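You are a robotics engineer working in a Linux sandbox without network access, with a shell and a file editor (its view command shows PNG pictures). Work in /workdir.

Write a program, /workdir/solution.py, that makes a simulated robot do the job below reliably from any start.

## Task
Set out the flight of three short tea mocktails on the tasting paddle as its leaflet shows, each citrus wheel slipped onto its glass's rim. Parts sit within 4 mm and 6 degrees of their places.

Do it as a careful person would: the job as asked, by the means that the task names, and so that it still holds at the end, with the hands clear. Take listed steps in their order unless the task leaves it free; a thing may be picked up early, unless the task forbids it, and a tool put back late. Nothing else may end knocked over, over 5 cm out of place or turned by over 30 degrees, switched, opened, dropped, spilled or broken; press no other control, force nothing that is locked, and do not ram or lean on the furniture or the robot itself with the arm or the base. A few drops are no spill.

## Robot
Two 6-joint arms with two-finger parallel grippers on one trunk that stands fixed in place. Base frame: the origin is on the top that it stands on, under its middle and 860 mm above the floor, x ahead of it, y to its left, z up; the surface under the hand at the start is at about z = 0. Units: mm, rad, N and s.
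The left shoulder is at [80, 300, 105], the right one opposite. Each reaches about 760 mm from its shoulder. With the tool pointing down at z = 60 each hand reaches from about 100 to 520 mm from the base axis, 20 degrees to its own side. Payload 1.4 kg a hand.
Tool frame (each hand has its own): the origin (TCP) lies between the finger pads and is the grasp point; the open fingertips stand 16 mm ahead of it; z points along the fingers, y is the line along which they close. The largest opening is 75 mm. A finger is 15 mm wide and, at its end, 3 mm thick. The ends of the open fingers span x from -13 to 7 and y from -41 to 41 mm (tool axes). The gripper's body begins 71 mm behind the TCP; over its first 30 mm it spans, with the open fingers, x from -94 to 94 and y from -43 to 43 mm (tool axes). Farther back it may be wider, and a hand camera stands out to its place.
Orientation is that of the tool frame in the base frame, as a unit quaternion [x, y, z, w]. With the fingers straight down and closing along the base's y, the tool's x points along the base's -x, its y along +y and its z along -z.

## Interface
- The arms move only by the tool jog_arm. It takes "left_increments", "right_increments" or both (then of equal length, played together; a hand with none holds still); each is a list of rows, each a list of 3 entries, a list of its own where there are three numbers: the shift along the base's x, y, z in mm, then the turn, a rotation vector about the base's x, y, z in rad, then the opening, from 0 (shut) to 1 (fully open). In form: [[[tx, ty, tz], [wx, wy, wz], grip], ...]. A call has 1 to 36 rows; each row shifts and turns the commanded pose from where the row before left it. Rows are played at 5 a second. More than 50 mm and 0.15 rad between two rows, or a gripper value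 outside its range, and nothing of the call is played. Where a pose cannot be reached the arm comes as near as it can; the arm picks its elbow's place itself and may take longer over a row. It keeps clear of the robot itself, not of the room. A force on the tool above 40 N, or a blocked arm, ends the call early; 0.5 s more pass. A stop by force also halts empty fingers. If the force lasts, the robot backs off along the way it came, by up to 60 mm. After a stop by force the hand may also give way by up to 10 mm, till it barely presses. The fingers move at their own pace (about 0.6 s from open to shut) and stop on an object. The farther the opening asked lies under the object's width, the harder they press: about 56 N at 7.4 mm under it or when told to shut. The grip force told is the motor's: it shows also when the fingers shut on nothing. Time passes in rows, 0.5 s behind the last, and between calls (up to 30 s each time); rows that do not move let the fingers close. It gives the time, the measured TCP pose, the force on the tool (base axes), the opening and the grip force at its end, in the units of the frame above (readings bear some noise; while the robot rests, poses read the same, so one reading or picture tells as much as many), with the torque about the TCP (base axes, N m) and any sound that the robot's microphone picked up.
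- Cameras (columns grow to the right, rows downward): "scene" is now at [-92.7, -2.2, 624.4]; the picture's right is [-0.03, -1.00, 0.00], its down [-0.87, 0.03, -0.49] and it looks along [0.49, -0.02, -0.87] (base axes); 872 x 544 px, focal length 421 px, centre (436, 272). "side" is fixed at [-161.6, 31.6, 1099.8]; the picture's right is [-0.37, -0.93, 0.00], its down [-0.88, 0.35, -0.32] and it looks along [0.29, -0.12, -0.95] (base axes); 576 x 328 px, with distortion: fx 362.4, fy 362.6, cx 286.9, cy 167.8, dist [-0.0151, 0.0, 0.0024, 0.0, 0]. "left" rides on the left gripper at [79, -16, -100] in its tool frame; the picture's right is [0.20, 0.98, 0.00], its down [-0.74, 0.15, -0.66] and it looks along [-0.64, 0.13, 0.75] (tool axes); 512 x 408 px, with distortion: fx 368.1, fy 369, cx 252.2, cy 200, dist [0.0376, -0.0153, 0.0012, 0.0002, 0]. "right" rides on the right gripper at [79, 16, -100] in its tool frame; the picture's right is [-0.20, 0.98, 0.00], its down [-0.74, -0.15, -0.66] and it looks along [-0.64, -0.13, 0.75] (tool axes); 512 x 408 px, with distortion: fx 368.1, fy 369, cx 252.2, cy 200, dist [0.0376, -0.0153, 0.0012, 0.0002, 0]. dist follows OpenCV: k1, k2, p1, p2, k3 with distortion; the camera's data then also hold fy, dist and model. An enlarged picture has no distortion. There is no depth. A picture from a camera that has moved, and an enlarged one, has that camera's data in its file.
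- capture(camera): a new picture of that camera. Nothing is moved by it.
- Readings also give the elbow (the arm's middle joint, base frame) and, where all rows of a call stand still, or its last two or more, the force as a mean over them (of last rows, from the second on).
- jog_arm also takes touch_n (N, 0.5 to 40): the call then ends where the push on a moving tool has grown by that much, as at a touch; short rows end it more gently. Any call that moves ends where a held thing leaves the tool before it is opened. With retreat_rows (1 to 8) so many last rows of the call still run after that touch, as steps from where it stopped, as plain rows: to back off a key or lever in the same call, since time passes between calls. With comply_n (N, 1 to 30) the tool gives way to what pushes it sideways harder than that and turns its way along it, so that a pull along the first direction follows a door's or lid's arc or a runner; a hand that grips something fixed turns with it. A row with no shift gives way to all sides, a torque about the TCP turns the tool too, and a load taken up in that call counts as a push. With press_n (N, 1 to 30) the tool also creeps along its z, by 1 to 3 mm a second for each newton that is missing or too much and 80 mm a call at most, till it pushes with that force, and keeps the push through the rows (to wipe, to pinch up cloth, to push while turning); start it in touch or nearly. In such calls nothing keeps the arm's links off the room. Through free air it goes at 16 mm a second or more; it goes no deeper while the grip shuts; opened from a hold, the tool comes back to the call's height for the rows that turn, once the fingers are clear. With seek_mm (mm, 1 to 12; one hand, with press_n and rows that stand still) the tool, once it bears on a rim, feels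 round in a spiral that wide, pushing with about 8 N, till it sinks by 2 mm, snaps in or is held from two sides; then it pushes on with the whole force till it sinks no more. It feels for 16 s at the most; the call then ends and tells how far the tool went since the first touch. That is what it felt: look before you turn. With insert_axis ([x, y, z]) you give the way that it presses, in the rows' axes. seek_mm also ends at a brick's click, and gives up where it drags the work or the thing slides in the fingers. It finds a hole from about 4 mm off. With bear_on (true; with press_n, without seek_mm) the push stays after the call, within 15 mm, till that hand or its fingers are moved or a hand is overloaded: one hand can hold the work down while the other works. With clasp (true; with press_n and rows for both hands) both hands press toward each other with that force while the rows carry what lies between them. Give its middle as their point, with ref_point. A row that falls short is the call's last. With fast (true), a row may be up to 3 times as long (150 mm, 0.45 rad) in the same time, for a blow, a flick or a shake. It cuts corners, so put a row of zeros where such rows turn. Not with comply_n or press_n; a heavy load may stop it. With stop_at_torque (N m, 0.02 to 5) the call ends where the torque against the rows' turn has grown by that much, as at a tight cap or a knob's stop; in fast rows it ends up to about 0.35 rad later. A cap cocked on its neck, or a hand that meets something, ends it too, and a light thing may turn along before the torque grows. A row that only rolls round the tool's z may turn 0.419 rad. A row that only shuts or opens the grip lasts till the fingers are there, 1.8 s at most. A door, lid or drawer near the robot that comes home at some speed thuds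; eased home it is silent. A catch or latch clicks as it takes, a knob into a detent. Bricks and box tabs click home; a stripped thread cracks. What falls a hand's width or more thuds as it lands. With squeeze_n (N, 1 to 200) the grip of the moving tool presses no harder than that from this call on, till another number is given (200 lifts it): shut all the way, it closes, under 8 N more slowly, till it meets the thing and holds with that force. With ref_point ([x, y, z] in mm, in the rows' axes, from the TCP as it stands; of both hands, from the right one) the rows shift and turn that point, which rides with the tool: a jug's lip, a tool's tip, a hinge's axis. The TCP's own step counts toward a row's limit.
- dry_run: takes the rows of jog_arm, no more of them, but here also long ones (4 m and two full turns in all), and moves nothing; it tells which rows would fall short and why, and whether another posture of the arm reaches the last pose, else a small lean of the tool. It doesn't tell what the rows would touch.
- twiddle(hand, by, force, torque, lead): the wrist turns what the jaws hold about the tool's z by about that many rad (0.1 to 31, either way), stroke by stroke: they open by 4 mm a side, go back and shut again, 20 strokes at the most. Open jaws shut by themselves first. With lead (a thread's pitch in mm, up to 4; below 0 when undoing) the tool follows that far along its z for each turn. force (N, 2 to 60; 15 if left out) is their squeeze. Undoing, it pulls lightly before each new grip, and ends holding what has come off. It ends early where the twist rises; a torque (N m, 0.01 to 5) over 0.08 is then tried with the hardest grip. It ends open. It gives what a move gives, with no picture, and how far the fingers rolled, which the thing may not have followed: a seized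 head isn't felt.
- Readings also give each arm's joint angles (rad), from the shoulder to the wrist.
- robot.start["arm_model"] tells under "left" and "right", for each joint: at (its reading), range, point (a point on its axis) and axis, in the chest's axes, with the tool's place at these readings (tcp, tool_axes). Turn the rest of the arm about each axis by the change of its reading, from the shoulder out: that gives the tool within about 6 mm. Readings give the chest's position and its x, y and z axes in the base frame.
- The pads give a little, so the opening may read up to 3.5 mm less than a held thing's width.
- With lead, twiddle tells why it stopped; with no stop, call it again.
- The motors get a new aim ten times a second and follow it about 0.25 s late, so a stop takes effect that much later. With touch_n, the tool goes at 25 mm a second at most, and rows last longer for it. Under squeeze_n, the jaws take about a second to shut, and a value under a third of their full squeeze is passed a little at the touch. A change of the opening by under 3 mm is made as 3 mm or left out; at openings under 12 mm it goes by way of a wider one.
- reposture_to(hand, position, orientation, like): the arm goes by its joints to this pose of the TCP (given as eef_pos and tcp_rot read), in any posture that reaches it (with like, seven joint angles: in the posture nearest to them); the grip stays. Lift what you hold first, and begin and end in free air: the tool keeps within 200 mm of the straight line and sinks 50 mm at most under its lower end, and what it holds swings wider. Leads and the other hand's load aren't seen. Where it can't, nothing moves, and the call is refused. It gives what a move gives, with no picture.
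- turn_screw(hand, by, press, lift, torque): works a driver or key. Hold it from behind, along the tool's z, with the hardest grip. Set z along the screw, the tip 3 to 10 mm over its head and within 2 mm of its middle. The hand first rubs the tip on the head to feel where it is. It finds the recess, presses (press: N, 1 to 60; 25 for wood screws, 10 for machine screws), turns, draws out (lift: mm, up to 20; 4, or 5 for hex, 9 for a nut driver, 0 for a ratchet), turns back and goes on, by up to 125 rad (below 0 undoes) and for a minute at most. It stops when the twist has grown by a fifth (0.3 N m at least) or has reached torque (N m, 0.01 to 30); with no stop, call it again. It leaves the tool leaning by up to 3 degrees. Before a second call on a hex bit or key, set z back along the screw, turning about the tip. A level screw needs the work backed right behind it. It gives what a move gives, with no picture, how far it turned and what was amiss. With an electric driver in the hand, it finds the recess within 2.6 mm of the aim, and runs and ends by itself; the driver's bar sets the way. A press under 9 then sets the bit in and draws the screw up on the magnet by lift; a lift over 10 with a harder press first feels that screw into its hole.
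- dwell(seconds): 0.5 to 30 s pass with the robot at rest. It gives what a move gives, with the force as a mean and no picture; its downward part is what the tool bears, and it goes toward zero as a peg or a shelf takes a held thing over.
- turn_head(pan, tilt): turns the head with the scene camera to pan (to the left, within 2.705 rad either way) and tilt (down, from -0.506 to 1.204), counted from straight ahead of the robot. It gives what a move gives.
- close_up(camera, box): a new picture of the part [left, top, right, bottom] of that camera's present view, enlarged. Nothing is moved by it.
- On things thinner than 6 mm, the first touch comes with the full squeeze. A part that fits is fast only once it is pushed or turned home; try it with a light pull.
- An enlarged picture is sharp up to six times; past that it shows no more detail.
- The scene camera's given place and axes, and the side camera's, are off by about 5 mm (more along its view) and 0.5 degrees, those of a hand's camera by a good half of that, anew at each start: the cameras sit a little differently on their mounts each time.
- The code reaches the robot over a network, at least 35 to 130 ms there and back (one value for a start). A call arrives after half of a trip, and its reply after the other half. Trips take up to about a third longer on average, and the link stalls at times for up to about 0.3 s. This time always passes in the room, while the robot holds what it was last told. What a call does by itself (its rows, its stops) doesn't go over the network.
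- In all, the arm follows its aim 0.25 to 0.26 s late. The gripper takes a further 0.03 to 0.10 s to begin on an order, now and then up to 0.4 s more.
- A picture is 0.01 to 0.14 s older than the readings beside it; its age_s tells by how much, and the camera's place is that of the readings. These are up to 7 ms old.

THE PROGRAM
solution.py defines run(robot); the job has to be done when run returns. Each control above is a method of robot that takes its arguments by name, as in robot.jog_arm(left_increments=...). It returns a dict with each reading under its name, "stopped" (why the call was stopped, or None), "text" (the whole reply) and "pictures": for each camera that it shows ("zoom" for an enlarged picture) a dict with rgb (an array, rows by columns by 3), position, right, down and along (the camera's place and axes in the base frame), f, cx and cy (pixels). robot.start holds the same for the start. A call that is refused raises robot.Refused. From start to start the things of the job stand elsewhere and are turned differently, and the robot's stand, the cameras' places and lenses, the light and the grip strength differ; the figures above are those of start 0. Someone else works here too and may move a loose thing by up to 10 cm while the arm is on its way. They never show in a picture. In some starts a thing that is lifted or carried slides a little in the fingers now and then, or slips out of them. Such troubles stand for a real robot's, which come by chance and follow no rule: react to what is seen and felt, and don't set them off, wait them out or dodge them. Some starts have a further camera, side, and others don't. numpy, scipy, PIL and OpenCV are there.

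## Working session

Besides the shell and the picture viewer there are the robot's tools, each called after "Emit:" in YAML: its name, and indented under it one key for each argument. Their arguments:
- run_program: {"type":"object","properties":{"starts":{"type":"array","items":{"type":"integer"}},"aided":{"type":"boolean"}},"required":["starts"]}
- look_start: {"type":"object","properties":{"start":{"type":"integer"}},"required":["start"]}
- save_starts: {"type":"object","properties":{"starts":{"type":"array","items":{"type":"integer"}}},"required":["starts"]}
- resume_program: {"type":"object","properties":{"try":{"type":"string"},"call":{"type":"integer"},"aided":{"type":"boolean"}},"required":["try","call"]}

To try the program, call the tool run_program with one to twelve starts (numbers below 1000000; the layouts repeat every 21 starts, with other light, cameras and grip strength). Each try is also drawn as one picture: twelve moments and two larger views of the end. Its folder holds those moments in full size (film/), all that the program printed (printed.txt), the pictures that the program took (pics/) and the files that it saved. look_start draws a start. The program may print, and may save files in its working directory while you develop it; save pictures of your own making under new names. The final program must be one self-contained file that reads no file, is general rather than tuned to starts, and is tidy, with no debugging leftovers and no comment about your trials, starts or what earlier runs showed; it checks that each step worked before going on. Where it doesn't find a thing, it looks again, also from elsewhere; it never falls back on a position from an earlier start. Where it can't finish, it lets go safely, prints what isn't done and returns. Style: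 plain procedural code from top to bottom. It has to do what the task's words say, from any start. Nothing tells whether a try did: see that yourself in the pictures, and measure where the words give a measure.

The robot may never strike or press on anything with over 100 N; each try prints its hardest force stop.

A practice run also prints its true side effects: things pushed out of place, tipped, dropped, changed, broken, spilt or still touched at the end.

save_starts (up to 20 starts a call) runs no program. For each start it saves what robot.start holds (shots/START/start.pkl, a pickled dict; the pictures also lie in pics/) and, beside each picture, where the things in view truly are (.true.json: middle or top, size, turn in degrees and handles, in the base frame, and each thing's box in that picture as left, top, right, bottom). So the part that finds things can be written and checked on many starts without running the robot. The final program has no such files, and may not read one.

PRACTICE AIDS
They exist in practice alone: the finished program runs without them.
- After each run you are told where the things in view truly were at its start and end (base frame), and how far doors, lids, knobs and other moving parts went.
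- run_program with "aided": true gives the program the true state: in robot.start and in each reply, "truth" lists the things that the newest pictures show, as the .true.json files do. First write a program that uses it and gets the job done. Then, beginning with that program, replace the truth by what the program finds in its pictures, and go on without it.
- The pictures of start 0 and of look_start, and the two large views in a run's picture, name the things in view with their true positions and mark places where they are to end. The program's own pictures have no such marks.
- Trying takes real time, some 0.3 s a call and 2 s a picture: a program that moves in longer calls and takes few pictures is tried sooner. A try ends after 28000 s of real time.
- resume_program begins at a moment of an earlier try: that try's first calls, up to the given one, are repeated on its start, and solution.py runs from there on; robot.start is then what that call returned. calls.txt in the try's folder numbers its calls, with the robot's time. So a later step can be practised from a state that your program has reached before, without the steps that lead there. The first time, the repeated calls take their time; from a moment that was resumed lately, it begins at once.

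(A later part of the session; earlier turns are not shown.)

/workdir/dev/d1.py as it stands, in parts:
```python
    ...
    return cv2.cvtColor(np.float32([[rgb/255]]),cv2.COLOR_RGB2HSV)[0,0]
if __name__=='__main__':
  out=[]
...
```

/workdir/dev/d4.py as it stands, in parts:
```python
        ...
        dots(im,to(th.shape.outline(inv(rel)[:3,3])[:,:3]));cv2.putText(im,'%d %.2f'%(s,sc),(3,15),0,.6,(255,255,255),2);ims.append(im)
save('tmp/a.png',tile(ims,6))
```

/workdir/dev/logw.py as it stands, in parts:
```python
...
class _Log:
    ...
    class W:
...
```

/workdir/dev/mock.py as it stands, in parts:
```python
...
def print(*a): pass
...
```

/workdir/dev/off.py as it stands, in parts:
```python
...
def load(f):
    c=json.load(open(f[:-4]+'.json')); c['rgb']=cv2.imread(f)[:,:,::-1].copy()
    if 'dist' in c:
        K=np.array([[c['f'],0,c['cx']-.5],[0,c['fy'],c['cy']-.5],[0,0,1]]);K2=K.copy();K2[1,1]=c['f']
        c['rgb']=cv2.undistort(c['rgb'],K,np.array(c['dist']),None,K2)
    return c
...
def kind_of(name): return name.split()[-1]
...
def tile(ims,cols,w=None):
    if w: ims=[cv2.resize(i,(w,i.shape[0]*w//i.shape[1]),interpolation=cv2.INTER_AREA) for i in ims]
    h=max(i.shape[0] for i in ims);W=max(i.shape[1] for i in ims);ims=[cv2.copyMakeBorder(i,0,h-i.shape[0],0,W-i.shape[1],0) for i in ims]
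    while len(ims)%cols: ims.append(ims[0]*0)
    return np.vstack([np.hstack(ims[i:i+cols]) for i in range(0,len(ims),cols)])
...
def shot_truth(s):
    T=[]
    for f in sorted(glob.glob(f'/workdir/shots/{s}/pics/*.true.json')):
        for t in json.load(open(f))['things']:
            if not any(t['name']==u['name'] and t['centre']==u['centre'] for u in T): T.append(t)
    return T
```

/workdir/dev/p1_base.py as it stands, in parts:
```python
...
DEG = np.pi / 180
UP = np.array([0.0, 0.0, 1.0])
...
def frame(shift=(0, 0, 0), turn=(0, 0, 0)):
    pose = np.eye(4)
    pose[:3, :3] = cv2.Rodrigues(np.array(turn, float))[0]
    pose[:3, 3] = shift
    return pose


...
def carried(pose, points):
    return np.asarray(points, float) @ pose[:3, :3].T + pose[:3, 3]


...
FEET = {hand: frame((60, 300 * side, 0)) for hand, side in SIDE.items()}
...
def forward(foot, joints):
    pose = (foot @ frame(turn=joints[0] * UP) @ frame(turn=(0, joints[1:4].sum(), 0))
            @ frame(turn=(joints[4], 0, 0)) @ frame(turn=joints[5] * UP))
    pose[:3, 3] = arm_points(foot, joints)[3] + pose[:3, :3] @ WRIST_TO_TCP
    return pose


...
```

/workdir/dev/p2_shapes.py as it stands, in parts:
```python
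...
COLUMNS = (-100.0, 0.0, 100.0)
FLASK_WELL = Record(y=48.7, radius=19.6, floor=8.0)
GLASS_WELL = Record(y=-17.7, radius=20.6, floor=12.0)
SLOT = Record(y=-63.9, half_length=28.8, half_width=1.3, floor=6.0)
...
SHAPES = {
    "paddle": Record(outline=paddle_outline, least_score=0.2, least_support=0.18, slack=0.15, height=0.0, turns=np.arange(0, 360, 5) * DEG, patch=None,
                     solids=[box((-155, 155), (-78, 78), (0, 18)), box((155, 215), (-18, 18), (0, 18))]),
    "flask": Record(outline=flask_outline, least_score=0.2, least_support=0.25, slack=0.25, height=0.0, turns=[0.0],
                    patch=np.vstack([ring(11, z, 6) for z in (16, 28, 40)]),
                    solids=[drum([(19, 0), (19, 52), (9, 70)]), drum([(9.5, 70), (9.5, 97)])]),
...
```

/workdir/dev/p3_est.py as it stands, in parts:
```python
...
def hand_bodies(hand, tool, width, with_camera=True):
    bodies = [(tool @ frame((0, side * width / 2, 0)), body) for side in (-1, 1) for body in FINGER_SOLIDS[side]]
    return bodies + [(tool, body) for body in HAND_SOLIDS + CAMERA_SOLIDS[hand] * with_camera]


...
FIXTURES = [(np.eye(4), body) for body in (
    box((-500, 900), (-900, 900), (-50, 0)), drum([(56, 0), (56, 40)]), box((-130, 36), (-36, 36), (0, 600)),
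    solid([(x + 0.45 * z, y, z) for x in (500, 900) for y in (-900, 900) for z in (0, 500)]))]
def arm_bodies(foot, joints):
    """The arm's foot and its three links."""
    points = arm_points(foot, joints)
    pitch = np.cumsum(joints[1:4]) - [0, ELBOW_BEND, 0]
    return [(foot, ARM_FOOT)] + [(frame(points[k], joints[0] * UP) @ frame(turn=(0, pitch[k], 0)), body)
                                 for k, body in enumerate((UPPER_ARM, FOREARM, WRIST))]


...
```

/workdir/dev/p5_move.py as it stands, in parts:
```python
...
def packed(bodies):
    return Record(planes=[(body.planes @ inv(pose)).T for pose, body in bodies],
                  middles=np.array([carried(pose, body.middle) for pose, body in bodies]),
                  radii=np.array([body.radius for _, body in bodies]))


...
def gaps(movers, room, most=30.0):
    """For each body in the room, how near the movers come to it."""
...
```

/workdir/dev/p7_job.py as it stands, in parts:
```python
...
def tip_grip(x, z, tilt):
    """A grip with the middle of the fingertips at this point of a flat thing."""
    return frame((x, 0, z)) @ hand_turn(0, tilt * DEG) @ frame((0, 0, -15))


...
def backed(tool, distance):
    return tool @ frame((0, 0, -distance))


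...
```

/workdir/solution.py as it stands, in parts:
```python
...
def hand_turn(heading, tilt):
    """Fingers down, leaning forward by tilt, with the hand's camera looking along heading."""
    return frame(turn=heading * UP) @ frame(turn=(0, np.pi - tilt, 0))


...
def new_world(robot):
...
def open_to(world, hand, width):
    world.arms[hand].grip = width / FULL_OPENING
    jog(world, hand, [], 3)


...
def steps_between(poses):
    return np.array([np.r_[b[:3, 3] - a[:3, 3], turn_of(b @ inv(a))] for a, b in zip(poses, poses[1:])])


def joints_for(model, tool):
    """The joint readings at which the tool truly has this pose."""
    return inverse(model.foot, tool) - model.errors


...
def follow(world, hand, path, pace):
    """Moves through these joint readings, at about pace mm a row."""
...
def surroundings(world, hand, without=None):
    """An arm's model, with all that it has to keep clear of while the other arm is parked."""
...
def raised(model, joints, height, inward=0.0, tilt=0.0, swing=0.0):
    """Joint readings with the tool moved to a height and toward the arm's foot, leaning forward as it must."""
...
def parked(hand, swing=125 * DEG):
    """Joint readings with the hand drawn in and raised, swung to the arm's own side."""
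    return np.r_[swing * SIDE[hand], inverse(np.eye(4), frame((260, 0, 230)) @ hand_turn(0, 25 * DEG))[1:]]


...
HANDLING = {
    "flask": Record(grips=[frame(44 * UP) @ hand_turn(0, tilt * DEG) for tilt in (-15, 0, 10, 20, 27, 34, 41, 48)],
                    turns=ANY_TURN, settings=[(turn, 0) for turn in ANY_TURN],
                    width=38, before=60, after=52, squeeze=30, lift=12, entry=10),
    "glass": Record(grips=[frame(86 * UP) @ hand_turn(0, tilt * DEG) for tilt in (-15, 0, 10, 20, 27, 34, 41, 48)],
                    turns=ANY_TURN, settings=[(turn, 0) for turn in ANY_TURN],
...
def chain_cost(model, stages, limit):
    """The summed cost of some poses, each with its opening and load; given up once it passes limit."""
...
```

```bash
cd /workdir; cat > tmp/t.py <<'EOF'
exec(open('/workdir/dev/off.py').read())
bodies=[(np.eye(4),b) for b in SHAPES['paddle'].solids]
for x in COLUMNS:
    G=frame((x,GLASS_WELL.y,12));bodies+=[(G,b) for b in SHAPES['glass'].solids]+[(G@frame((27,0,86.4)),b) for b in SHAPES['wheel'].solids]+[(frame((x,FLASK_WELL.y,8)),b) for b in SHAPES['flask'].solids]
    if x: bodies+=[(frame((x,SLOT.y,8)),b) for b in SHAPES['card'].solids]
room=packed(bodies);P=frame((0,SLOT.y,8))
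for lean in (0,2):
  for x,z in ((-10,30),(-19,30),(-19,33),(-22,30),(-22,33),(-24,26)):
    print(lean,x,z,' '.join('%d:%.1f'%(t,min(gaps(hand_bodies('left',backed(P@frame(turn=(lean*DEG,0,0))@tip_grip(x,z,t),d),6),room).min() for d in (0,10,20,30))) for t in (10,20,27,34,41,48,55)))
EOF
python3 tmp/t.py
```

```text
0 -10 30 10:-0.8 20:-0.1 27:0.2 34:-1.8 41:-1.8 48:-1.8 55:-1.8
0 -19 30 10:-0.7 20:0.4 27:-1.8 34:-1.8 41:-1.8 48:-1.8 55:-1.8
0 -19 33 10:-0.8 20:0.1 27:-1.8 34:-1.8 41:-1.8 48:-1.8 55:-1.8
0 -22 30 10:0.0 20:-0.1 27:-1.8 34:-1.8 41:-1.8 48:-1.8 55:-1.8
0 -22 33 10:0.2 20:0.1 27:-1.8 34:-1.8 41:-1.8 48:-1.8 55:-1.8
0 -24 26 10:0.4 20:-1.8 27:-1.8 34:-1.8 41:-1.8 48:-1.8 55:-1.8
2 -10 30 10:-0.5 20:1.2 27:1.3 34:1.4 41:0.1 48:-1.0 55:-1.0
2 -19 30 10:-0.5 20:1.7 27:1.6 34:1.4 41:0.8 48:-0.8 55:-1.0
2 -19 33 10:1.3 20:2.9 27:1.7 34:1.5 41:0.3 48:-0.9 55:-0.9
2 -22 30 10:-0.5 20:1.8 27:1.6 34:-0.3 41:-0.3 48:-0.8 55:-0.9
2 -22 33 10:2.3 20:2.7 27:1.7 34:1.5 41:-0.1 48:-0.8 55:-0.9
2 -24 26 10:-0.4 20:1.6 27:1.5 34:-0.6 41:-1.0 48:-1.0 55:-1.0
```

```bash
cd /workdir; cat > tmp/t.py <<'EOF'
exec(open('/workdir/dev/off.py').read())
import re
out,qr=pickle.load(open('runs/016_start7/probe.pkl','rb'))
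F=FEET['left'];rows=[]
for k,Q,r in out:
    t=r['text'];m=re.findall(r'row (\d+): ([^;]*); short by ([\d.]+)',t)
    first=min([int(a) for a,_,_ in m] or [99]);why=m[0][1] if m else ''
    rows.append((k,Q,first,why,t))
print([r[4] for r in rows if r[2]<99][3][:700])
import collections;print(collections.Counter((r[0],r[3]) for r in rows))
# at the first refused row, where is the tcp and what are the gaps
own=lambda q:packed(arm_bodies(F,q)[:2]);other=packed(arm_bodies(FEET['right'],qr));pole=packed(FIXTURES[1:3])
def G(q):
    hb=hand_bodies('left',forward(F,q),60);L=arm_bodies(F,q)
    return np.r_[gaps(hb,own(q),60.),gaps(hb+L[2:],other,60.)[:2],gaps(hb+L[2:],pole,60.).min(),gaps(hb,packed(FIXTURES[:1]),60.)]
for k,Q,first,why,t in rows:
    if first<99:
        g=G(Q[first])
        if g[:5].min()>9: print(k,why[-22:],forward(F,Q[first])[:3,3].round(),g.round())
print('allowed though tight',sum(G(Q[-1])[:5].min()<9 for k,Q,first,why,t in rows if first==99),'of',sum(r[2]==99 for r in rows))
EOF
python3 tmp/t.py | head -70
```

```text
left hand would fall short: row 19, 20, 21, 22 (row 19: the arm would meet the robot's body; short by 7.0 mm and 0.017 rad; no clear posture reaches the last pose from here)
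Counter({(0, ''): 118, (1, ''): 108, (2, ''): 95, (2, "the arm would meet the robot's body"): 45, (1, "the arm would meet the robot's body"): 32, (0, "the arm would meet the robot's body"): 21, (0, 'the arm would meet the other arm'): 1})
0  meet the robot's body [  84. -153.   58.] [60. 60. 22. 51. 11. 42.]
2  meet the robot's body [163. 376.  65.] [25. 10. 60. 60. 60. 47.]
2  meet the robot's body [ 96. 172.  67.] [30. 12. 60. 60. 60. 50.]
0  meet the robot's body [ 114. -190.   68.] [60. 60. 12. 30. 15. 52.]
0  meet the robot's body [  74. -187.   56.] [60. 60. 35. 54. 18. 40.]
0  meet the robot's body [ 102. -180.   60.] [60. 60. 46. 60. 16. 44.]
0  meet the robot's body [  89. -204.   41.] [60. 60. 17. 39. 38. 25.]
2  meet the robot's body [105. 393. 121.] [23. 10. 60. 60. 60. 60.]
0  meet the robot's body [  94. -184.   57.] [60. 60. 28. 52. 27. 40.]
2  meet the robot's body [ 95. 426.  33.] [30. 11. 60. 60. 60. 17.]
2  meet the robot's body [ 93. 161.  63.] [40. 31. 60. 60. 60. 46.]
0  meet the robot's body [  81. -171.   44.] [60. 60. 14. 38. 10. 27.]
0  meet the robot's body [ 109. -212.   49.] [60. 60. 12. 40. 32. 32.]
2  meet the robot's body [ 99. 433.  65.] [22. 10. 60. 60. 60. 48.]
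2  meet the robot's body [120. 390. 120.] [22.  9. 60. 60. 60. 60.]
0  meet the robot's body [ 127. -213.   55.] [60. 60. 39. 60. 39. 38.]
0  meet the robot's body [ 119. -155.   31.] [60. 60. 26. 48. 15. 14.]
0  meet the robot's body [ 119. -162.   34.] [60. 60. 50. 60. 32. 18.]
0  meet the robot's body [ 118. -181.   64.] [60. 60. 15. 31. 16. 47.]
allowed though tight 93 of 321
```

```bash
cd /workdir; cat > tmp/t.py <<'EOF'
exec(open('/workdir/dev/off.py').read())
near=[]
for s in range(20):
    for t in shot_truth(s):
        k=kind_of(t['name']);x,y=t['centre'][:2]
        if k in('ball','glass','flask','wheel') and (np.hypot(x-50,max(0,200-abs(y)))<115 or np.hypot(x-60,abs(y)-300)<150): near.append((s,k,x,y))
print(near)
EOF
python3 tmp/t.py
```

```text
[(0, 'flask', 66.0, -104.0), (0, 'ball', 107.0, 103.0), (1, 'flask', 160.0, -533.0), (1, 'flask', 139.0, -449.0), (2, 'flask', 146.0, -229.0), (2, 'flask', 157.0, -335.0), (3, 'glass', 106.0, 100.0), (3, 'ball', 116.0, -110.0), (4, 'ball', 147.0, 429.0), (5, 'flask', 162.0, -309.0), (5, 'ball', 125.0, 221.0), (5, 'ball', 164.0, 394.0), (6, 'ball', 38.0, 162.0), (6, 'flask', 146.0, -196.0), (6, 'ball', 92.0, 415.0), (7, 'flask', 138.0, -249.0), (7, 'ball', 107.0, 150.0), (8, 'flask', 164.0, -189.0), (9, 'ball', 132.0, 187.0), (10, 'glass', 133.0, 145.0), (10, 'flask', 94.0, -137.0), (11, 'glass', 178.0, 217.0), (12, 'ball', 125.0, 217.0), (13, 'flask', 162.0, -332.0), (14, 'ball', 101.0, 171.0), (14, 'wheel', 181.0, -377.0), (15, 'glass', 122.0, 190.0), (15, 'flask', 100.0, -143.0), (17, 'ball', 168.0, 294.0), (18, 'ball', 133.0, 372.0), (18, 'glass', 96.0, 146.0), (19, 'glass', 144.0, 484.0), (19, 'ball', 111.0, 135.0)]
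```

```bash
cd /workdir; cat > dev/e11.py <<'EOF'
NEAR=[('flask',66,104),('flask',146,229),('flask',157,335),('flask',162,309),('ball',125,221),('ball',164,394),('ball',38,162),('flask',146,196),('ball',92,415),('flask',138,249),('ball',107,150),('ball',132,187),('glass',133,145),('flask',94,137),('ball',101,171),('glass',122,190),('ball',168,294),('ball',133,372),('glass',96,146),('ball',111,135),('wheel',181,377),('flask',139,449)]
def run(robot):
    import pickle
    w=new_world(robot);rng=np.random.default_rng(int(w.cameras['scene'].f*10));out=[]
    follow(w,'right',[parked('right',0),parked('right'),np.array([-125*DEG,.3,.75,1.45,0,0])],28.)
    follow(w,'left',[parked('left',0),parked('left',-.5)],28.)
    q0=w.arms['left'].joints;F=FEET['left'];m=surroundings(w,'left')
    for kind,x,y0 in NEAR:
      for y in (y0,-y0):
        how=HANDLING[kind];C=[]
        for g in how.grips:
            for t in how.turns:
                T=frame((x,y,SHAPES[kind].height),(0,0,np.pi/2*(kind=='wheel')))@t@g
                if chain_cost(m,[(T,how.before,()),(backed(T,45),how.before,())],1e9)<1e8: C.append(T)
        for k in rng.permutation(len(C))[:12]:
            T=C[k];q=[joints_for(m,backed(T,d)) for d in (45,20,0)];h=raised(m,q[0],170,0)
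            Q=list(np.linspace(q0,h,9))+[(h+q[0])/2]+q
            st=steps_between([forward(F,j) for j in Q])
            try: r=robot.dry_run(left_increments=[[s[:3].tolist(),s[3:].tolist(),how.before/75] for s in st])
            except robot.Refused as e: print('refused',e);continue
            out.append((kind,x,y,len(C),np.array(Q),r['text']))
    pickle.dump(out,open('probe.pkl','wb'))
EOF
cat dev/p[0-9]_*.py dev/e11.py > solution.py; python3 -m py_compile solution.py
```

```text
(no output)
```

Emit:
run_program:
  starts: [0,7,9]
  aided: true

```text
start 0: the program ran to its end; ended at 82 s after 402 calls; force stops 0; side effects: none; picture: runs/020_start0/film.png
truly, at the start (base frame, mm): tasting paddle middle [332.0, -9.0, 9.0], turned -92.0 degrees; small tulip glass middle [400.0, 229.0, 45.0], turned -12.0 degrees; ice ball middle [319.0, 243.0, 15.0], turned 102.0 degrees; orange wheel middle [335.0, -280.0, 27.0], turned -88.0 degrees; red mocktail flask middle [66.0, -104.0, 49.0], turned 22.0 degrees; red name card middle [460.0, 15.0, 26.0], turned -90.0 degrees; small tulip glass middle [317.0, 351.0, 45.0], turned -83.0 degrees; ice ball middle [382.0, 454.0, 15.0], turned -25.0 degrees; lemon wheel middle [219.0, -285.0, 27.0], turned -88.0 degrees; yellow mocktail flask middle [268.0, -449.0, 49.0], turned 3.0 degrees; yellow name card middle [459.0, -61.0, 26.0], turned -90.0 degrees; small tulip glass middle [398.0, 318.0, 45.0], turned -80.0 degrees; ice ball middle [107.0, 103.0, 15.0], turned 100.0 degrees; lime wheel middle [277.0, -283.0, 27.0], turned -88.0 degrees; green mocktail flask middle [446.0, -297.0, 49.0], turned 177.0 degrees; green name card middle [460.0, 91.0, 26.0], turned -90.0 degrees
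truly, at the end (base frame, mm): tasting paddle middle [332.0, -9.0, 9.0], turned -92.0 degrees; small tulip glass middle [400.0, 229.0, 45.0], turned -12.0 degrees; ice ball middle [319.0, 243.0, 15.0], turned 102.0 degrees; orange wheel middle [335.0, -280.0, 27.0], turned -88.0 degrees; red mocktail flask middle [66.0, -104.0, 49.0], turned 22.0 degrees; red name card middle [460.0, 15.0, 26.0], turned -90.0 degrees; small tulip glass middle [317.0, 351.0, 45.0], turned -83.0 degrees; ice ball middle [382.0, 454.0, 15.0], turned -25.0 degrees; lemon wheel middle [219.0, -285.0, 27.0], turned -88.0 degrees; yellow mocktail flask middle [268.0, -449.0, 49.0], turned 3.0 degrees; yellow name card middle [459.0, -61.0, 26.0], turned -90.0 degrees; small tulip glass middle [398.0, 318.0, 45.0], turned -80.0 degrees; ice ball middle [107.0, 103.0, 15.0], turned 100.0 degrees; lime wheel middle [277.0, -283.0, 27.0], turned -88.0 degrees; green mocktail flask middle [446.0, -297.0, 49.0], turned 177.0 degrees; green name card middle [460.0, 91.0, 26.0], turned -90.0 degrees

start 7: the program ran to its end; ended at 58 s after 402 calls; force stops 0; side effects: none; picture: runs/020_start7/film.png
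truly, at the start (base frame, mm): tasting paddle middle [304.0, 45.0, 9.0], turned -94.0 degrees; small tulip glass middle [343.0, 436.0, 45.0], turned -83.0 degrees; ice ball middle [167.0, 19.0, 15.0], turned 43.0 degrees; orange wheel middle [405.0, -224.0, 27.0], turned -95.0 degrees; red mocktail flask middle [138.0, -249.0, 49.0], turned 16.0 degrees; red name card middle [452.0, 104.0, 26.0], turned -93.0 degrees; small tulip glass middle [425.0, 321.0, 45.0], turned -96.0 degrees; ice ball middle [193.0, 499.0, 15.0], turned -131.0 degrees; lemon wheel middle [290.0, -213.0, 27.0], turned -95.0 degrees; yellow mocktail flask middle [417.0, -316.0, 49.0], turned 60.0 degrees; yellow name card middle [448.0, 28.0, 26.0], turned -93.0 degrees; small tulip glass middle [457.0, 419.0, 45.0], turned 82.0 degrees; ice ball middle [107.0, 150.0, 15.0], turned 135.0 degrees; lime wheel middle [347.0, -218.0, 27.0], turned -95.0 degrees; green mocktail flask middle [456.0, -125.0, 49.0], turned 154.0 degrees; green name card middle [456.0, 180.0, 26.0], turned -93.0 degrees
truly, at the end (base frame, mm): tasting paddle middle [304.0, 45.0, 9.0], turned -94.0 degrees; small tulip glass middle [343.0, 436.0, 45.0], turned -83.0 degrees; ice ball middle [167.0, 19.0, 15.0], turned 43.0 degrees; orange wheel middle [405.0, -224.0, 27.0], turned -95.0 degrees; red mocktail flask middle [138.0, -249.0, 49.0], turned 16.0 degrees; red name card middle [452.0, 104.0, 26.0], turned -93.0 degrees; small tulip glass middle [425.0, 321.0, 45.0], turned -96.0 degrees; ice ball middle [193.0, 499.0, 15.0], turned -131.0 degrees; lemon wheel middle [290.0, -213.0, 27.0], turned -95.0 degrees; yellow mocktail flask middle [417.0, -316.0, 49.0], turned 60.0 degrees; yellow name card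 middle [448.0, 28.0, 26.0], turned -93.0 degrees; small tulip glass middle [457.0, 419.0, 45.0], turned 82.0 degrees; ice ball middle [107.0, 150.0, 15.0], turned 135.0 degrees; lime wheel middle [347.0, -218.0, 27.0], turned -95.0 degrees; green mocktail flask middle [456.0, -125.0, 49.0], turned 154.0 degrees; green name card middle [456.0, 180.0, 26.0], turned -93.0 degrees

start 9: the program ran to its end; ended at 50 s after 402 calls; force stops 0; side effects: none; picture: runs/020_start9/film.png
truly, at the start (base frame, mm): tasting paddle middle [272.0, -112.0, 9.0], turned -97.0 degrees; small tulip glass middle [303.0, 145.0, 45.0], turned -171.0 degrees; ice ball middle [377.0, 147.0, 15.0], turned 147.0 degrees; orange wheel middle [383.0, -352.0, 27.0], turned -87.0 degrees; red mocktail flask middle [168.0, -499.0, 49.0], turned -95.0 degrees; red name card middle [431.0, -23.0, 26.0], turned -88.0 degrees; small tulip glass middle [296.0, 299.0, 45.0], turned 90.0 degrees; ice ball middle [136.0, -100.0, 15.0], turned -14.0 degrees; lemon wheel middle [267.0, -358.0, 27.0], turned -87.0 degrees; yellow mocktail flask middle [444.0, -484.0, 49.0], turned 144.0 degrees; yellow name card middle [434.0, -99.0, 26.0], turned -88.0 degrees; small tulip glass middle [398.0, 259.0, 45.0], turned 130.0 degrees; ice ball middle [132.0, 187.0, 15.0], turned -129.0 degrees; lime wheel middle [325.0, -355.0, 27.0], turned -87.0 degrees; green mocktail flask middle [301.0, -441.0, 49.0], turned -9.0 degrees; green name card middle [429.0, 53.0, 26.0], turned -88.0 degrees
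truly, at the end (base frame, mm): tasting paddle middle [272.0, -112.0, 9.0], turned -97.0 degrees; small tulip glass middle [303.0, 145.0, 45.0], turned -171.0 degrees; ice ball middle [377.0, 147.0, 15.0], turned 147.0 degrees; orange wheel middle [383.0, -352.0, 27.0], turned -87.0 degrees; red mocktail flask middle [168.0, -499.0, 49.0], turned -95.0 degrees; red name card middle [431.0, -23.0, 26.0], turned -88.0 degrees; small tulip glass middle [296.0, 299.0, 45.0], turned 90.0 degrees; ice ball middle [136.0, -100.0, 15.0], turned -14.0 degrees; lemon wheel middle [267.0, -358.0, 27.0], turned -87.0 degrees; yellow mocktail flask middle [444.0, -484.0, 49.0], turned 144.0 degrees; yellow name card middle [434.0, -99.0, 26.0], turned -88.0 degrees; small tulip glass middle [398.0, 259.0, 45.0], turned 130.0 degrees; ice ball middle [132.0, 187.0, 15.0], turned -129.0 degrees; lime wheel middle [325.0, -355.0, 27.0], turned -87.0 degrees; green mocktail flask middle [301.0, -441.0, 49.0], turned -9.0 degrees; green name card middle [429.0, 53.0, 26.0], turned -88.0 degrees
```

```bash
cd /workdir; cat > dev/kc.py <<'EOF'
exec(open('/workdir/dev/off.py').read())
import re,collections
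D=[];F=FEET['left']
for f in glob.glob('runs/020_start*/probe.pkl'):
    for kind,x,y,n,Q,t in pickle.load(open(f,'rb')):
        m=re.search(r'short: row ([\d, ]+)',t);rows=[int(v) for v in m[1].replace(',',' ').split()] if m else []
        D.append(Record(kind=kind,x=x,y=y,n=n,Q=Q,rows=rows,bad=any(r>=10 for r in rows),t=t,w=HANDLING[kind].before))
if __name__=='__main__':
  print(collections.Counter(tuple(d.rows) for d in D).most_common(8))
  for key in dict.fromkeys((d.kind,d.x,d.y,d.n) for d in D):
    S=[d for d in D if (d.kind,d.x,d.y,d.n)==key];print(key,'%d/%d'%(sum(not d.bad for d in S),len(S)),end='; ')
EOF
python3 dev/kc.py
```

```text
[((), 756), ((10, 11, 12), 230), ((11, 12), 119), ((12,), 93), ((10, 11), 1), ((8, 10, 11, 12), 1)]
('flask', 66, 104, 68) 34/36; ('flask', 66, -104, 27) 36/36; ('flask', 146, 229, 14) 19/36; ('flask', 146, -229, 24) 10/36; ('flask', 157, 335, 8) 18/24; ('flask', 162, 309, 8) 18/24; ('flask', 162, -309, 3) 9/9; ('ball', 125, 221, 7) 9/21; ('ball', 125, -221, 12) 3/36; ('ball', 164, 394, 55) 27/36; ('ball', 38, 162, 48) 2/36; ('ball', 38, -162, 8) 0/24; ('flask', 146, 196, 62) 21/36; ('flask', 146, -196, 38) 36/36; ('ball', 92, 415, 39) 0/36; ('flask', 138, 249, 4) 9/12; ('flask', 138, -249, 9) 0/27; ('ball', 107, 150, 64) 11/36; ('ball', 107, -150, 46) 26/36; ('ball', 132, 187, 50) 10/36; ('ball', 132, -187, 31) 15/36; ('glass', 133, 145, 84) 36/36; ('glass', 133, -145, 35) 36/36; ('flask', 94, 137, 83) 35/36; ('flask', 94, -137, 47) 36/36; ('ball', 101, 171, 53) 5/36; ('ball', 101, -171, 33) 21/36; ('glass', 122, 190, 34) 36/36; ('glass', 122, -190, 27) 36/36; ('ball', 168, 294, 15) 10/36; ('ball', 168, -294, 4) 9/12; ('ball', 133, 372, 7) 0/21; ('glass', 96, 146, 68) 36/36; ('glass', 96, -146, 29) 36/36; ('ball', 111, 135,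 69) 28/36; ('ball', 111, -135, 50) 36/36; ('wheel', 181, 377, 6) 12/18; ('flask', 139, 449, 89) 35/36; 
```

```bash
cd /workdir; cat > dev/kc2.py <<'EOF'
exec(open('/workdir/dev/kc.py').read().split("if __name__")[0])
S={}
for d in D:
    for r in (10,11,12):
        S[tuple(d.Q[r].round(3))]=(d.Q[r],d.w,r in d.rows)
        if r in d.rows: break
out,qr=pickle.load(open('runs/016_start7/probe.pkl','rb'))
for k,Q,r in out:
    m=re.search(r'short: row (\d+)',r['text'])
    if 'other arm' in r['text']: continue
    if m: i=int(m[1]);S[tuple(Q[i])]=(Q[i],60,True);S[tuple(Q[i-1])]=(Q[i-1],60,False)
    else: S[tuple(Q[-1])]=(Q[-1],60,False)
S=list(S.values());Y=np.array([s[2] for s in S]);T=np.array([forward(F,s[0]) for s in S])
pickle.dump(S,open('tmp/kc.pkl','wb'))
if __name__=='__main__':
    print(len(S),Y.sum())
    G=[]
    pole=packed(FIXTURES[1:3]);oth=packed(arm_bodies(FEET['right'],qr)[:2])
    for (q,w,y),t in zip(S,T):
        hb=hand_bodies('left',t,w);L=arm_bodies(F,q);G.append(np.r_[gaps(hb,packed(L[:2]),80.),gaps(hb+L[2:],oth,80.),gaps(hb+L[2:],pole,80.).min()])
    G=np.array(G);pickle.dump(G,open('tmp/kcg.pkl','wb'))
    import matplotlib;matplotlib.use('Agg');import matplotlib.pyplot as plt
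    fig,ax=plt.subplots(2,3,figsize=(18,11));ax=ax.ravel();P=T[:,:3,3];c=np.where(Y,'r','g')
    ax[0].scatter(G[:,1],P[:,2],c=c,s=6);ax[0].set_title('upper arm gap vs z')
    ok=(G[:,1]>12)&(G[:,3]>12)&(G[:,4]>12)
    ax[1].scatter(np.minimum(G[ok,0],G[ok,2]),P[ok,2],c=c[ok],s=6);ax[1].set_title('foot gap vs z')
    for a,(lo,hi) in zip(ax[2:],((0,35),(35,55),(55,80),(80,300))):
        m=ok&(P[:,2]>lo)&(P[:,2]<hi);j=np.random.normal(0,1.5,(m.sum(),2));a.scatter(abs(P[m,1])+j[:,0],P[m,0]+j[:,1],c=c[m],s=6);a.set_xlim(50,500);a.set_ylim(0,260);a.set_title('z %d-%d'%(lo,hi))
    plt.tight_layout();plt.savefig('tmp/a.png',dpi=85)
EOF
OMP_NUM_THREADS=1 python3 dev/kc2.py
```

```text
2524 358Traceback (most recent call last):
  File "/workdir/dev/kc2.py", line 22, in <module>
    import matplotlib;matplotlib.use('Agg');import matplotlib.pyplot as plt
    ^^^^^^^^^^^^^^^^^
ModuleNotFoundError: No module named 'matplotlib'
```

View /workdir/tmp/a.png

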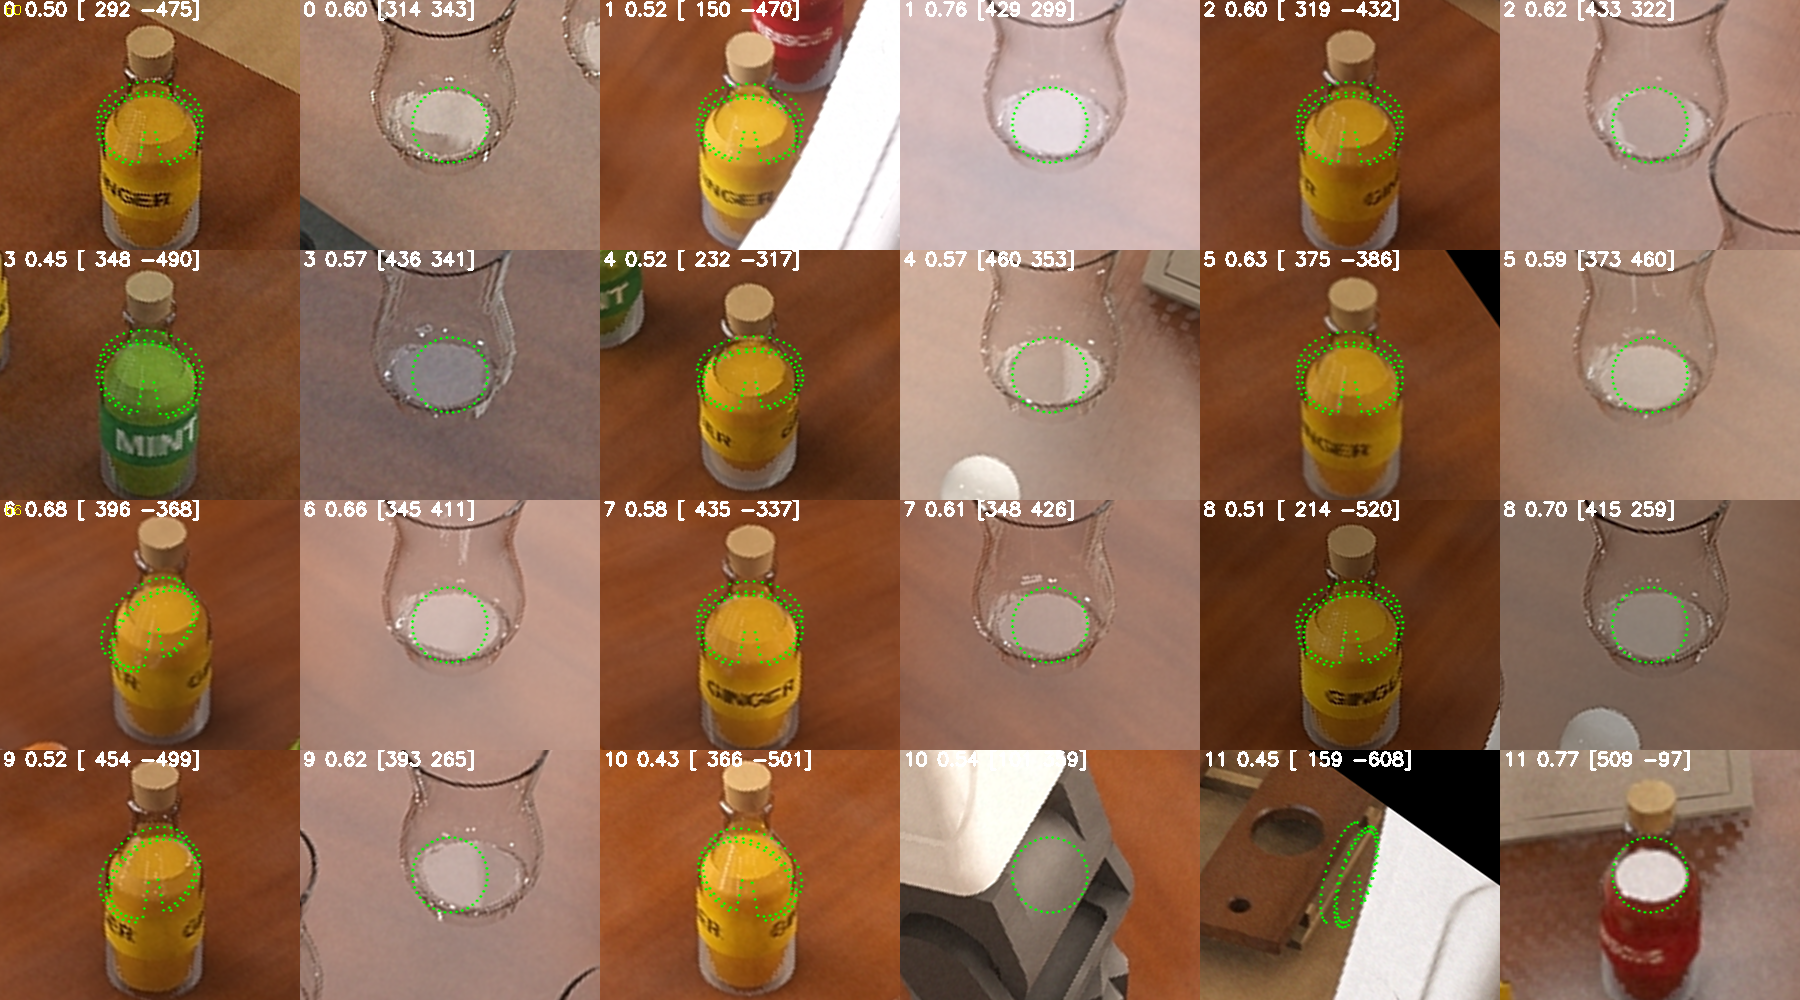

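```bash
cd /workdir; cat > dev/kc3.py <<'EOF'
exec(open('/workdir/dev/off.py').read())
from scipy.optimize import minimize
S=pickle.load(open('tmp/kc.pkl','rb'));G=pickle.load(open('tmp/kcg.pkl','rb'));F=FEET['left']
keep=G[:,4]>14;S=[s for s,k in zip(S,keep) if k]
Y=np.array([s[2] for s in S]);T=np.array([forward(F,s[0]) for s in S]);W=np.array([s[1] for s in S],float)
U=np.array([inv(arm_bodies(F,s[0])[1][0]) for s in S])@T;SW=np.array([inv(F@frame(turn=s[0][0]*UP)) for s in S])@T
def seg(p,a,b):
    t=np.clip((p-a)@(b-a)/((b-a)@(b-a)),0,1);return norm(p-a-t[...,None]*(b-a),axis=-1)
def dist(v,K,parts=False):
    H=v[12:].reshape(K,5);pts=np.concatenate([np.stack([H[:,0]+0*W[:,None],s*(H[:,1]+H[:,4]*W[:,None]/200),H[:,2]+0*W[:,None]],-1) for s in(1,-1)],1);r=np.tile(H[:,3],2)
    X=lambda M:pts@M[:,:3,:3].transpose(0,2,1)+M[:,None,:3,3]
    p=X(T);p[...,1]=abs(p[...,1]);u=X(U)
    d=np.stack([seg(p,np.array([v[0],300-v[1],v[2]]),np.array([v[0],300+v[1],v[2]]))-v[3],seg(p,np.array([v[4],300,0]),np.array([v[4],300,v[5]]))-v[6],
       seg(u,np.array([v[7],0,v[8]]),np.array([v[9],0,v[10]]))-v[11]],-1)-r[:,None]
    return d if parts else d.min((1,2))
def loss(v,K,sc):
    d=dist(v,K)/sc;return np.minimum(np.logaddexp(0,np.where(Y,d,-d)),6+0.05*abs(d)).sum()+1e-4*((v-v0)**2).sum()
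H0=[(0,3,8,8,100),(-10,5,-15,12,100),(-30,10,-40,18,100),(-70,10,-60,20,100),(-80,25,-80,22,0),(-10,25,-80,22,0),(-44,0,-130,36,0),(-44,0,-170,36,0),(87,10,-110,22,0)]
K=len(H0);v0=np.r_[50,100,10,40,60,110,44,0,0,0,264,38,np.ravel(H0)].astype(float);v=v0.copy()
for sc in (6,3,1.5):
    v=minimize(loss,v,(K,sc),method='L-BFGS-B',options=dict(maxiter=70,eps=1e-3)).x;d=dist(v,K);print(sc,'errors',((d<0)!=Y).sum(),'of',len(Y),Y.sum(),flush=True)
print(v[:4],v[4:7],v[7:12]);print(v[12:].reshape(K,5));D=dist(v,K,True)[Y];i=D.reshape(len(D),-1).argmin(1);import collections;print(sorted(collections.Counter(zip((i//3%K).tolist(),(i%3).tolist())).items()))
print(np.sort(d[Y])[-12:],np.sort(d[~Y])[:12]);pickle.dump(v,open('tmp/kcv.pkl','wb'))
EOF
time OMP_NUM_THREADS=1 timeout 570 python3 dev/kc3.py
```

```text
6 errors 114 of 2087 291
3 errors 80 of 2087 291
1.5 errors 81 of 2087 291
[57.86 70.83 33.48 45.74] [50.81 79.85 23.04] [  6.75  -6.38 -63.84 256.8   35.97]
[[  -2.73   47.48    7.06   10.27  -39.62]
 [ -11.09   34.    -20.04   20.97    2.39]
 [ -42.81   29.97  -65.57   11.39   93.61]
 [ -69.81   31.32  -71.45   35.43   16.6 ]
 [ -79.93   24.99  -80.03   21.92   -0.  ]
 [   2.77   53.43  -55.7    10.74    3.03]
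 [ -44.     -0.   -130.     36.     -0.  ]
 [ -44.     -0.   -170.     36.     -0.  ]
 [ 109.      4.74  -83.02   -7.46    6.38]]
[((0, 0), 136), ((0, 2), 4), ((1, 0), 50), ((1, 2), 12), ((2, 2), 5), ((3, 0), 5), ((3, 2), 17), ((5, 0), 5), ((5, 2), 44), ((8, 0), 1), ((8, 2), 12)]
[ 2.37  2.39  2.65  2.94  3.33  4.54  5.18  7.03  7.84 20.35 20.94 36.94] [-11.43 -11.21  -8.97  -6.64  -4.4   -4.25  -3.72  -3.07  -2.86  -2.29  -2.03  -1.98]
real	3m26.926s
user	2m44.543s
sys	0m37.551s
```

```bash
cd /workdir; cat > dev/kc4.py <<'EOF'
exec(open('/workdir/dev/kc3.py').read().split('def seg')[0])
def sdbox(p,lo,hi):
    d=np.maximum(lo-p,p-hi);return norm(np.maximum(d,0),axis=-1)+np.minimum(d.max(-1),0)
for WW in (75,):
  B=hand_bodies('left',np.eye(4),WW);pts=np.vstack([carried(P,b.skin[::2]) for P,b in B]).astype('f4')
  part=np.concatenate([np.full(len(b.skin[::2]),k) for k,(P,b) in zip([0,1,2,0,1,2,3,4,5,6],B)])
  X=lambda M:(pts@M[:,:3,:3].transpose(0,2,1)+M[:,None,:3,3]).astype('f4')
  p=X(T);p[...,1]=abs(abs(p[...,1])-300);u=X(U);u[...,1]=abs(u[...,1])
  # keep the nearest points of every part
  def near(q,lo,hi):
    d=sdbox(q,np.float32(lo),np.float32(hi));idx=np.concatenate([np.flatnonzero(part==k)[np.argsort(d[:,part==k],1)[:,:5]] for k in range(7)],1);return np.take_along_axis(q,idx[...,None],1).astype(float)
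  p=near(p,(30,-1,0),(90,90,55));u=near(u,(-25,-1,-25),(25,25,280));pk=np.repeat(np.arange(7),5)
  def dist(v,parts=False):
    d=np.stack([sdbox(p,np.array([v[0],-1e3,-1e3]),v[1:4])-v[4],sdbox(u,np.array([v[5],-1e3,v[6]]),np.array([v[7],v[8],290]))-v[9]],-1)-np.r_[0,v[10:]][pk][:,None]
    return d if parts else d.min((1,2))
  def loss(v,sc):
    d=dist(v)/sc;return np.minimum(np.logaddexp(0,np.where(Y,d,-d)),5+0.05*abs(d)).sum()+1e-3*((v-v0)**2).sum()
  v0=np.r_[20,100,100,67,10,-30,-30,30,30,10,np.zeros(6)];v=v0.copy()
  for sc in (5,2.5,1.2):
    v=minimize(loss,v,(sc,),method='L-BFGS-B',options=dict(maxiter=50,eps=1e-3)).x;d=dist(v);print(WW,sc,'errors',((d<0)!=Y).sum(),flush=True)
  print(v[:5],v[5:10],v[10:]);D=dist(v,True)[Y];i=D.reshape(len(D),-1).argmin(1);import collections;print(sorted(collections.Counter(zip(pk[i//2].tolist(),(i%2).tolist())).items()))
  print(np.sort(d[Y])[-14:],np.sort(d[~Y])[:14])
EOF
time OMP_NUM_THREADS=1 timeout 570 python3 dev/kc4.py
```

```text
75 5 errors 110
75 2.5 errors 91
75 1.2 errors 95
[53.69 69.02 80.24 37.86 35.41] [-30.    -7.14   8.01   8.45  35.27] [  0.06  -0.56  -7.38  -0.    -8.66 -13.14]
[((0, 0), 157), ((0, 1), 4), ((1, 0), 33), ((1, 1), 15), ((2, 0), 7), ((2, 1), 59), ((5, 1), 16)]
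[2.26 2.26 2.31 2.44 2.45 2.74 2.93 2.96 3.15 3.52 3.57 4.32 4.62 5.08] [-11.85 -11.07 -10.79  -8.93  -8.81  -8.29  -7.29  -6.92  -6.59  -5.22  -5.22  -5.19  -4.76  -4.73]
real	1m18.220s
user	1m15.401s
sys	0m0.372s
```

```bash
cd /workdir; cat > dev/e12.py <<'EOF'
NEAR=[('ball',125,221),('ball',38,162),('ball',92,415),('ball',101,171),('ball',168,294),('ball',133,372),('ball',125,-221),('ball',132,187)]
def run(robot):
    import pickle
    w=new_world(robot);rng=np.random.default_rng(int(w.cameras['scene'].f*10));out=[]
    follow(w,'right',[parked('right',0),parked('right'),np.array([-125*DEG,.3,.75,1.45,0,0])],28.)
    follow(w,'left',[parked('left',0),parked('left',-.5)],28.)
    F=FEET['left'];m=surroundings(w,'left');Ts=[]
    for kind,x,y in NEAR:
        n=0
        for _ in range(6000):
            T=frame((x,y,15))@hand_turn(rng.uniform(-np.pi,np.pi),rng.uniform(-45,45)*DEG)@frame(turn=(rng.uniform(-20,20)*DEG,0,0))@frame((1,0,-8))
            if chain_cost(m,[(T,40,()),(backed(T,30),40,())],1e9)<1e8: Ts.append((kind,x,y,T));n+=1
            if n==45: break
    for width in (40,75):
        open_to(w,'left',width);q0=w.arms['left'].joints
        for kind,x,y,T in Ts[::1 if width==40 else 3]:
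            q=[joints_for(m,backed(T,d)) for d in (30,15,0)];h=raised(m,q[0],170,0)
            Q=list(np.linspace(q0,h,9))+[(h+q[0])/2]+q
            st=steps_between([forward(F,j) for j in Q])
            try: r=robot.dry_run(left_increments=[[s[:3].tolist(),s[3:].tolist(),width/75] for s in st])
            except robot.Refused as e: print('refused',e);continue
            out.append((kind,x,y,width,np.array(Q),r['text']))
    pickle.dump(out,open('probe.pkl','wb'))
EOF
cat dev/p[0-9]_*.py dev/e12.py > solution.py; python3 -m py_compile solution.py
```

```text
(no output)
```

Emit:
run_program:
  starts: [7,9]
  aided: true

```text
start 7: the program ran to its end; ended at 62 s after 484 calls; force stops 0; side effects: none; picture: runs/021_start7/film.png
truly, at the start (base frame, mm): tasting paddle middle [304.0, 45.0, 9.0], turned -94.0 degrees; small tulip glass middle [343.0, 436.0, 45.0], turned -83.0 degrees; ice ball middle [167.0, 19.0, 15.0], turned 43.0 degrees; orange wheel middle [405.0, -224.0, 27.0], turned -95.0 degrees; red mocktail flask middle [138.0, -249.0, 49.0], turned 16.0 degrees; red name card middle [452.0, 104.0, 26.0], turned -93.0 degrees; small tulip glass middle [425.0, 321.0, 45.0], turned -96.0 degrees; ice ball middle [193.0, 499.0, 15.0], turned -131.0 degrees; lemon wheel middle [290.0, -213.0, 27.0], turned -95.0 degrees; yellow mocktail flask middle [417.0, -316.0, 49.0], turned 60.0 degrees; yellow name card middle [448.0, 28.0, 26.0], turned -93.0 degrees; small tulip glass middle [457.0, 419.0, 45.0], turned 82.0 degrees; ice ball middle [107.0, 150.0, 15.0], turned 135.0 degrees; lime wheel middle [347.0, -218.0, 27.0], turned -95.0 degrees; green mocktail flask middle [456.0, -125.0, 49.0], turned 154.0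 degrees; green name card middle [456.0, 180.0, 26.0], turned -93.0 degrees
truly, at the end (base frame, mm): tasting paddle middle [304.0, 45.0, 9.0], turned -94.0 degrees; small tulip glass middle [343.0, 436.0, 45.0], turned -83.0 degrees; ice ball middle [167.0, 19.0, 15.0], turned 43.0 degrees; orange wheel middle [405.0, -224.0, 27.0], turned -95.0 degrees; red mocktail flask middle [138.0, -249.0, 49.0], turned 16.0 degrees; red name card middle [452.0, 104.0, 26.0], turned -93.0 degrees; small tulip glass middle [425.0, 321.0, 45.0], turned -96.0 degrees; ice ball middle [193.0, 499.0, 15.0], turned -131.0 degrees; lemon wheel middle [290.0, -213.0, 27.0], turned -95.0 degrees; yellow mocktail flask middle [417.0, -316.0, 49.0], turned 60.0 degrees; yellow name card middle [448.0, 28.0, 26.0], turned -93.0 degrees; small tulip glass middle [457.0, 419.0, 45.0], turned 82.0 degrees; ice ball middle [107.0, 150.0, 15.0], turned 135.0 degrees; lime wheel middle [347.0, -218.0, 27.0], turned -95.0 degrees; green mocktail flask middle [456.0, -125.0, 49.0], turned 154.0 degrees; green name card middle [456.0, 180.0, 26.0], turned -93.0 degrees

start 9: the program ran to its end; ended at 53 s after 484 calls; force stops 0; side effects: none; picture: runs/021_start9/film.png
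truly, at the start (base frame, mm): tasting paddle middle [272.0, -112.0, 9.0], turned -97.0 degrees; small tulip glass middle [303.0, 145.0, 45.0], turned -171.0 degrees; ice ball middle [377.0, 147.0, 15.0], turned 147.0 degrees; orange wheel middle [383.0, -352.0, 27.0], turned -87.0 degrees; red mocktail flask middle [168.0, -499.0, 49.0], turned -95.0 degrees; red name card middle [431.0, -23.0, 26.0], turned -88.0 degrees; small tulip glass middle [296.0, 299.0, 45.0], turned 90.0 degrees; ice ball middle [136.0, -100.0, 15.0], turned -14.0 degrees; lemon wheel middle [267.0, -358.0, 27.0], turned -87.0 degrees; yellow mocktail flask middle [444.0, -484.0, 49.0], turned 144.0 degrees; yellow name card middle [434.0, -99.0, 26.0], turned -88.0 degrees; small tulip glass middle [398.0, 259.0, 45.0], turned 130.0 degrees; ice ball middle [132.0, 187.0, 15.0], turned -129.0 degrees; lime wheel middle [325.0, -355.0, 27.0], turned -87.0 degrees; green mocktail flask middle [301.0, -441.0, 49.0], turned -9.0 degrees; green name card middle [429.0, 53.0, 26.0], turned -88.0 degrees
truly, at the end (base frame, mm): tasting paddle middle [272.0, -112.0, 9.0], turned -97.0 degrees; small tulip glass middle [303.0, 145.0, 45.0], turned -171.0 degrees; ice ball middle [377.0, 147.0, 15.0], turned 147.0 degrees; orange wheel middle [383.0, -352.0, 27.0], turned -87.0 degrees; red mocktail flask middle [168.0, -499.0, 49.0], turned -95.0 degrees; red name card middle [431.0, -23.0, 26.0], turned -88.0 degrees; small tulip glass middle [296.0, 299.0, 45.0], turned 90.0 degrees; ice ball middle [136.0, -100.0, 15.0], turned -14.0 degrees; lemon wheel middle [267.0, -358.0, 27.0], turned -87.0 degrees; yellow mocktail flask middle [444.0, -484.0, 49.0], turned 144.0 degrees; yellow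 name card middle [434.0, -99.0, 26.0], turned -88.0 degrees; small tulip glass middle [398.0, 259.0, 45.0], turned 130.0 degrees; ice ball middle [132.0, 187.0, 15.0], turned -129.0 degrees; lime wheel middle [325.0, -355.0, 27.0], turned -87.0 degrees; green mocktail flask middle [301.0, -441.0, 49.0], turned -9.0 degrees; green name card middle [429.0, 53.0, 26.0], turned -88.0 degrees
```

```bash
cd /workdir; sed 's/020_start/021_start/' dev/kc.py > tmp/t.py; python3 tmp/t.py
```

```text
[((), 446), ((10, 11, 12), 372), ((12,), 71), ((11, 12), 59), ((9, 10, 11, 12), 5), ((8, 9, 10, 11, 12), 4), ((7, 8, 9, 10, 11, 12), 2), ((9,), 1)]
('ball', 125, 221, 40) 50/90; ('ball', 38, 162, 40) 28/90; ('ball', 92, 415, 40) 20/90; ('ball', 101, 171, 40) 42/90; ('ball', 168, 294, 40) 73/90; ('ball', 133, 372, 40) 54/90; ('ball', 125, -221, 40) 35/90; ('ball', 132, 187, 40) 68/90; ('ball', 125, 221, 75) 12/30; ('ball', 38, 162, 75) 3/30; ('ball', 92, 415, 75) 4/30; ('ball', 101, 171, 75) 9/30; ('ball', 168, 294, 75) 21/30; ('ball', 133, 372, 75) 4/30; ('ball', 125, -221, 75) 14/30; ('ball', 132, 187, 75) 10/30; 
```

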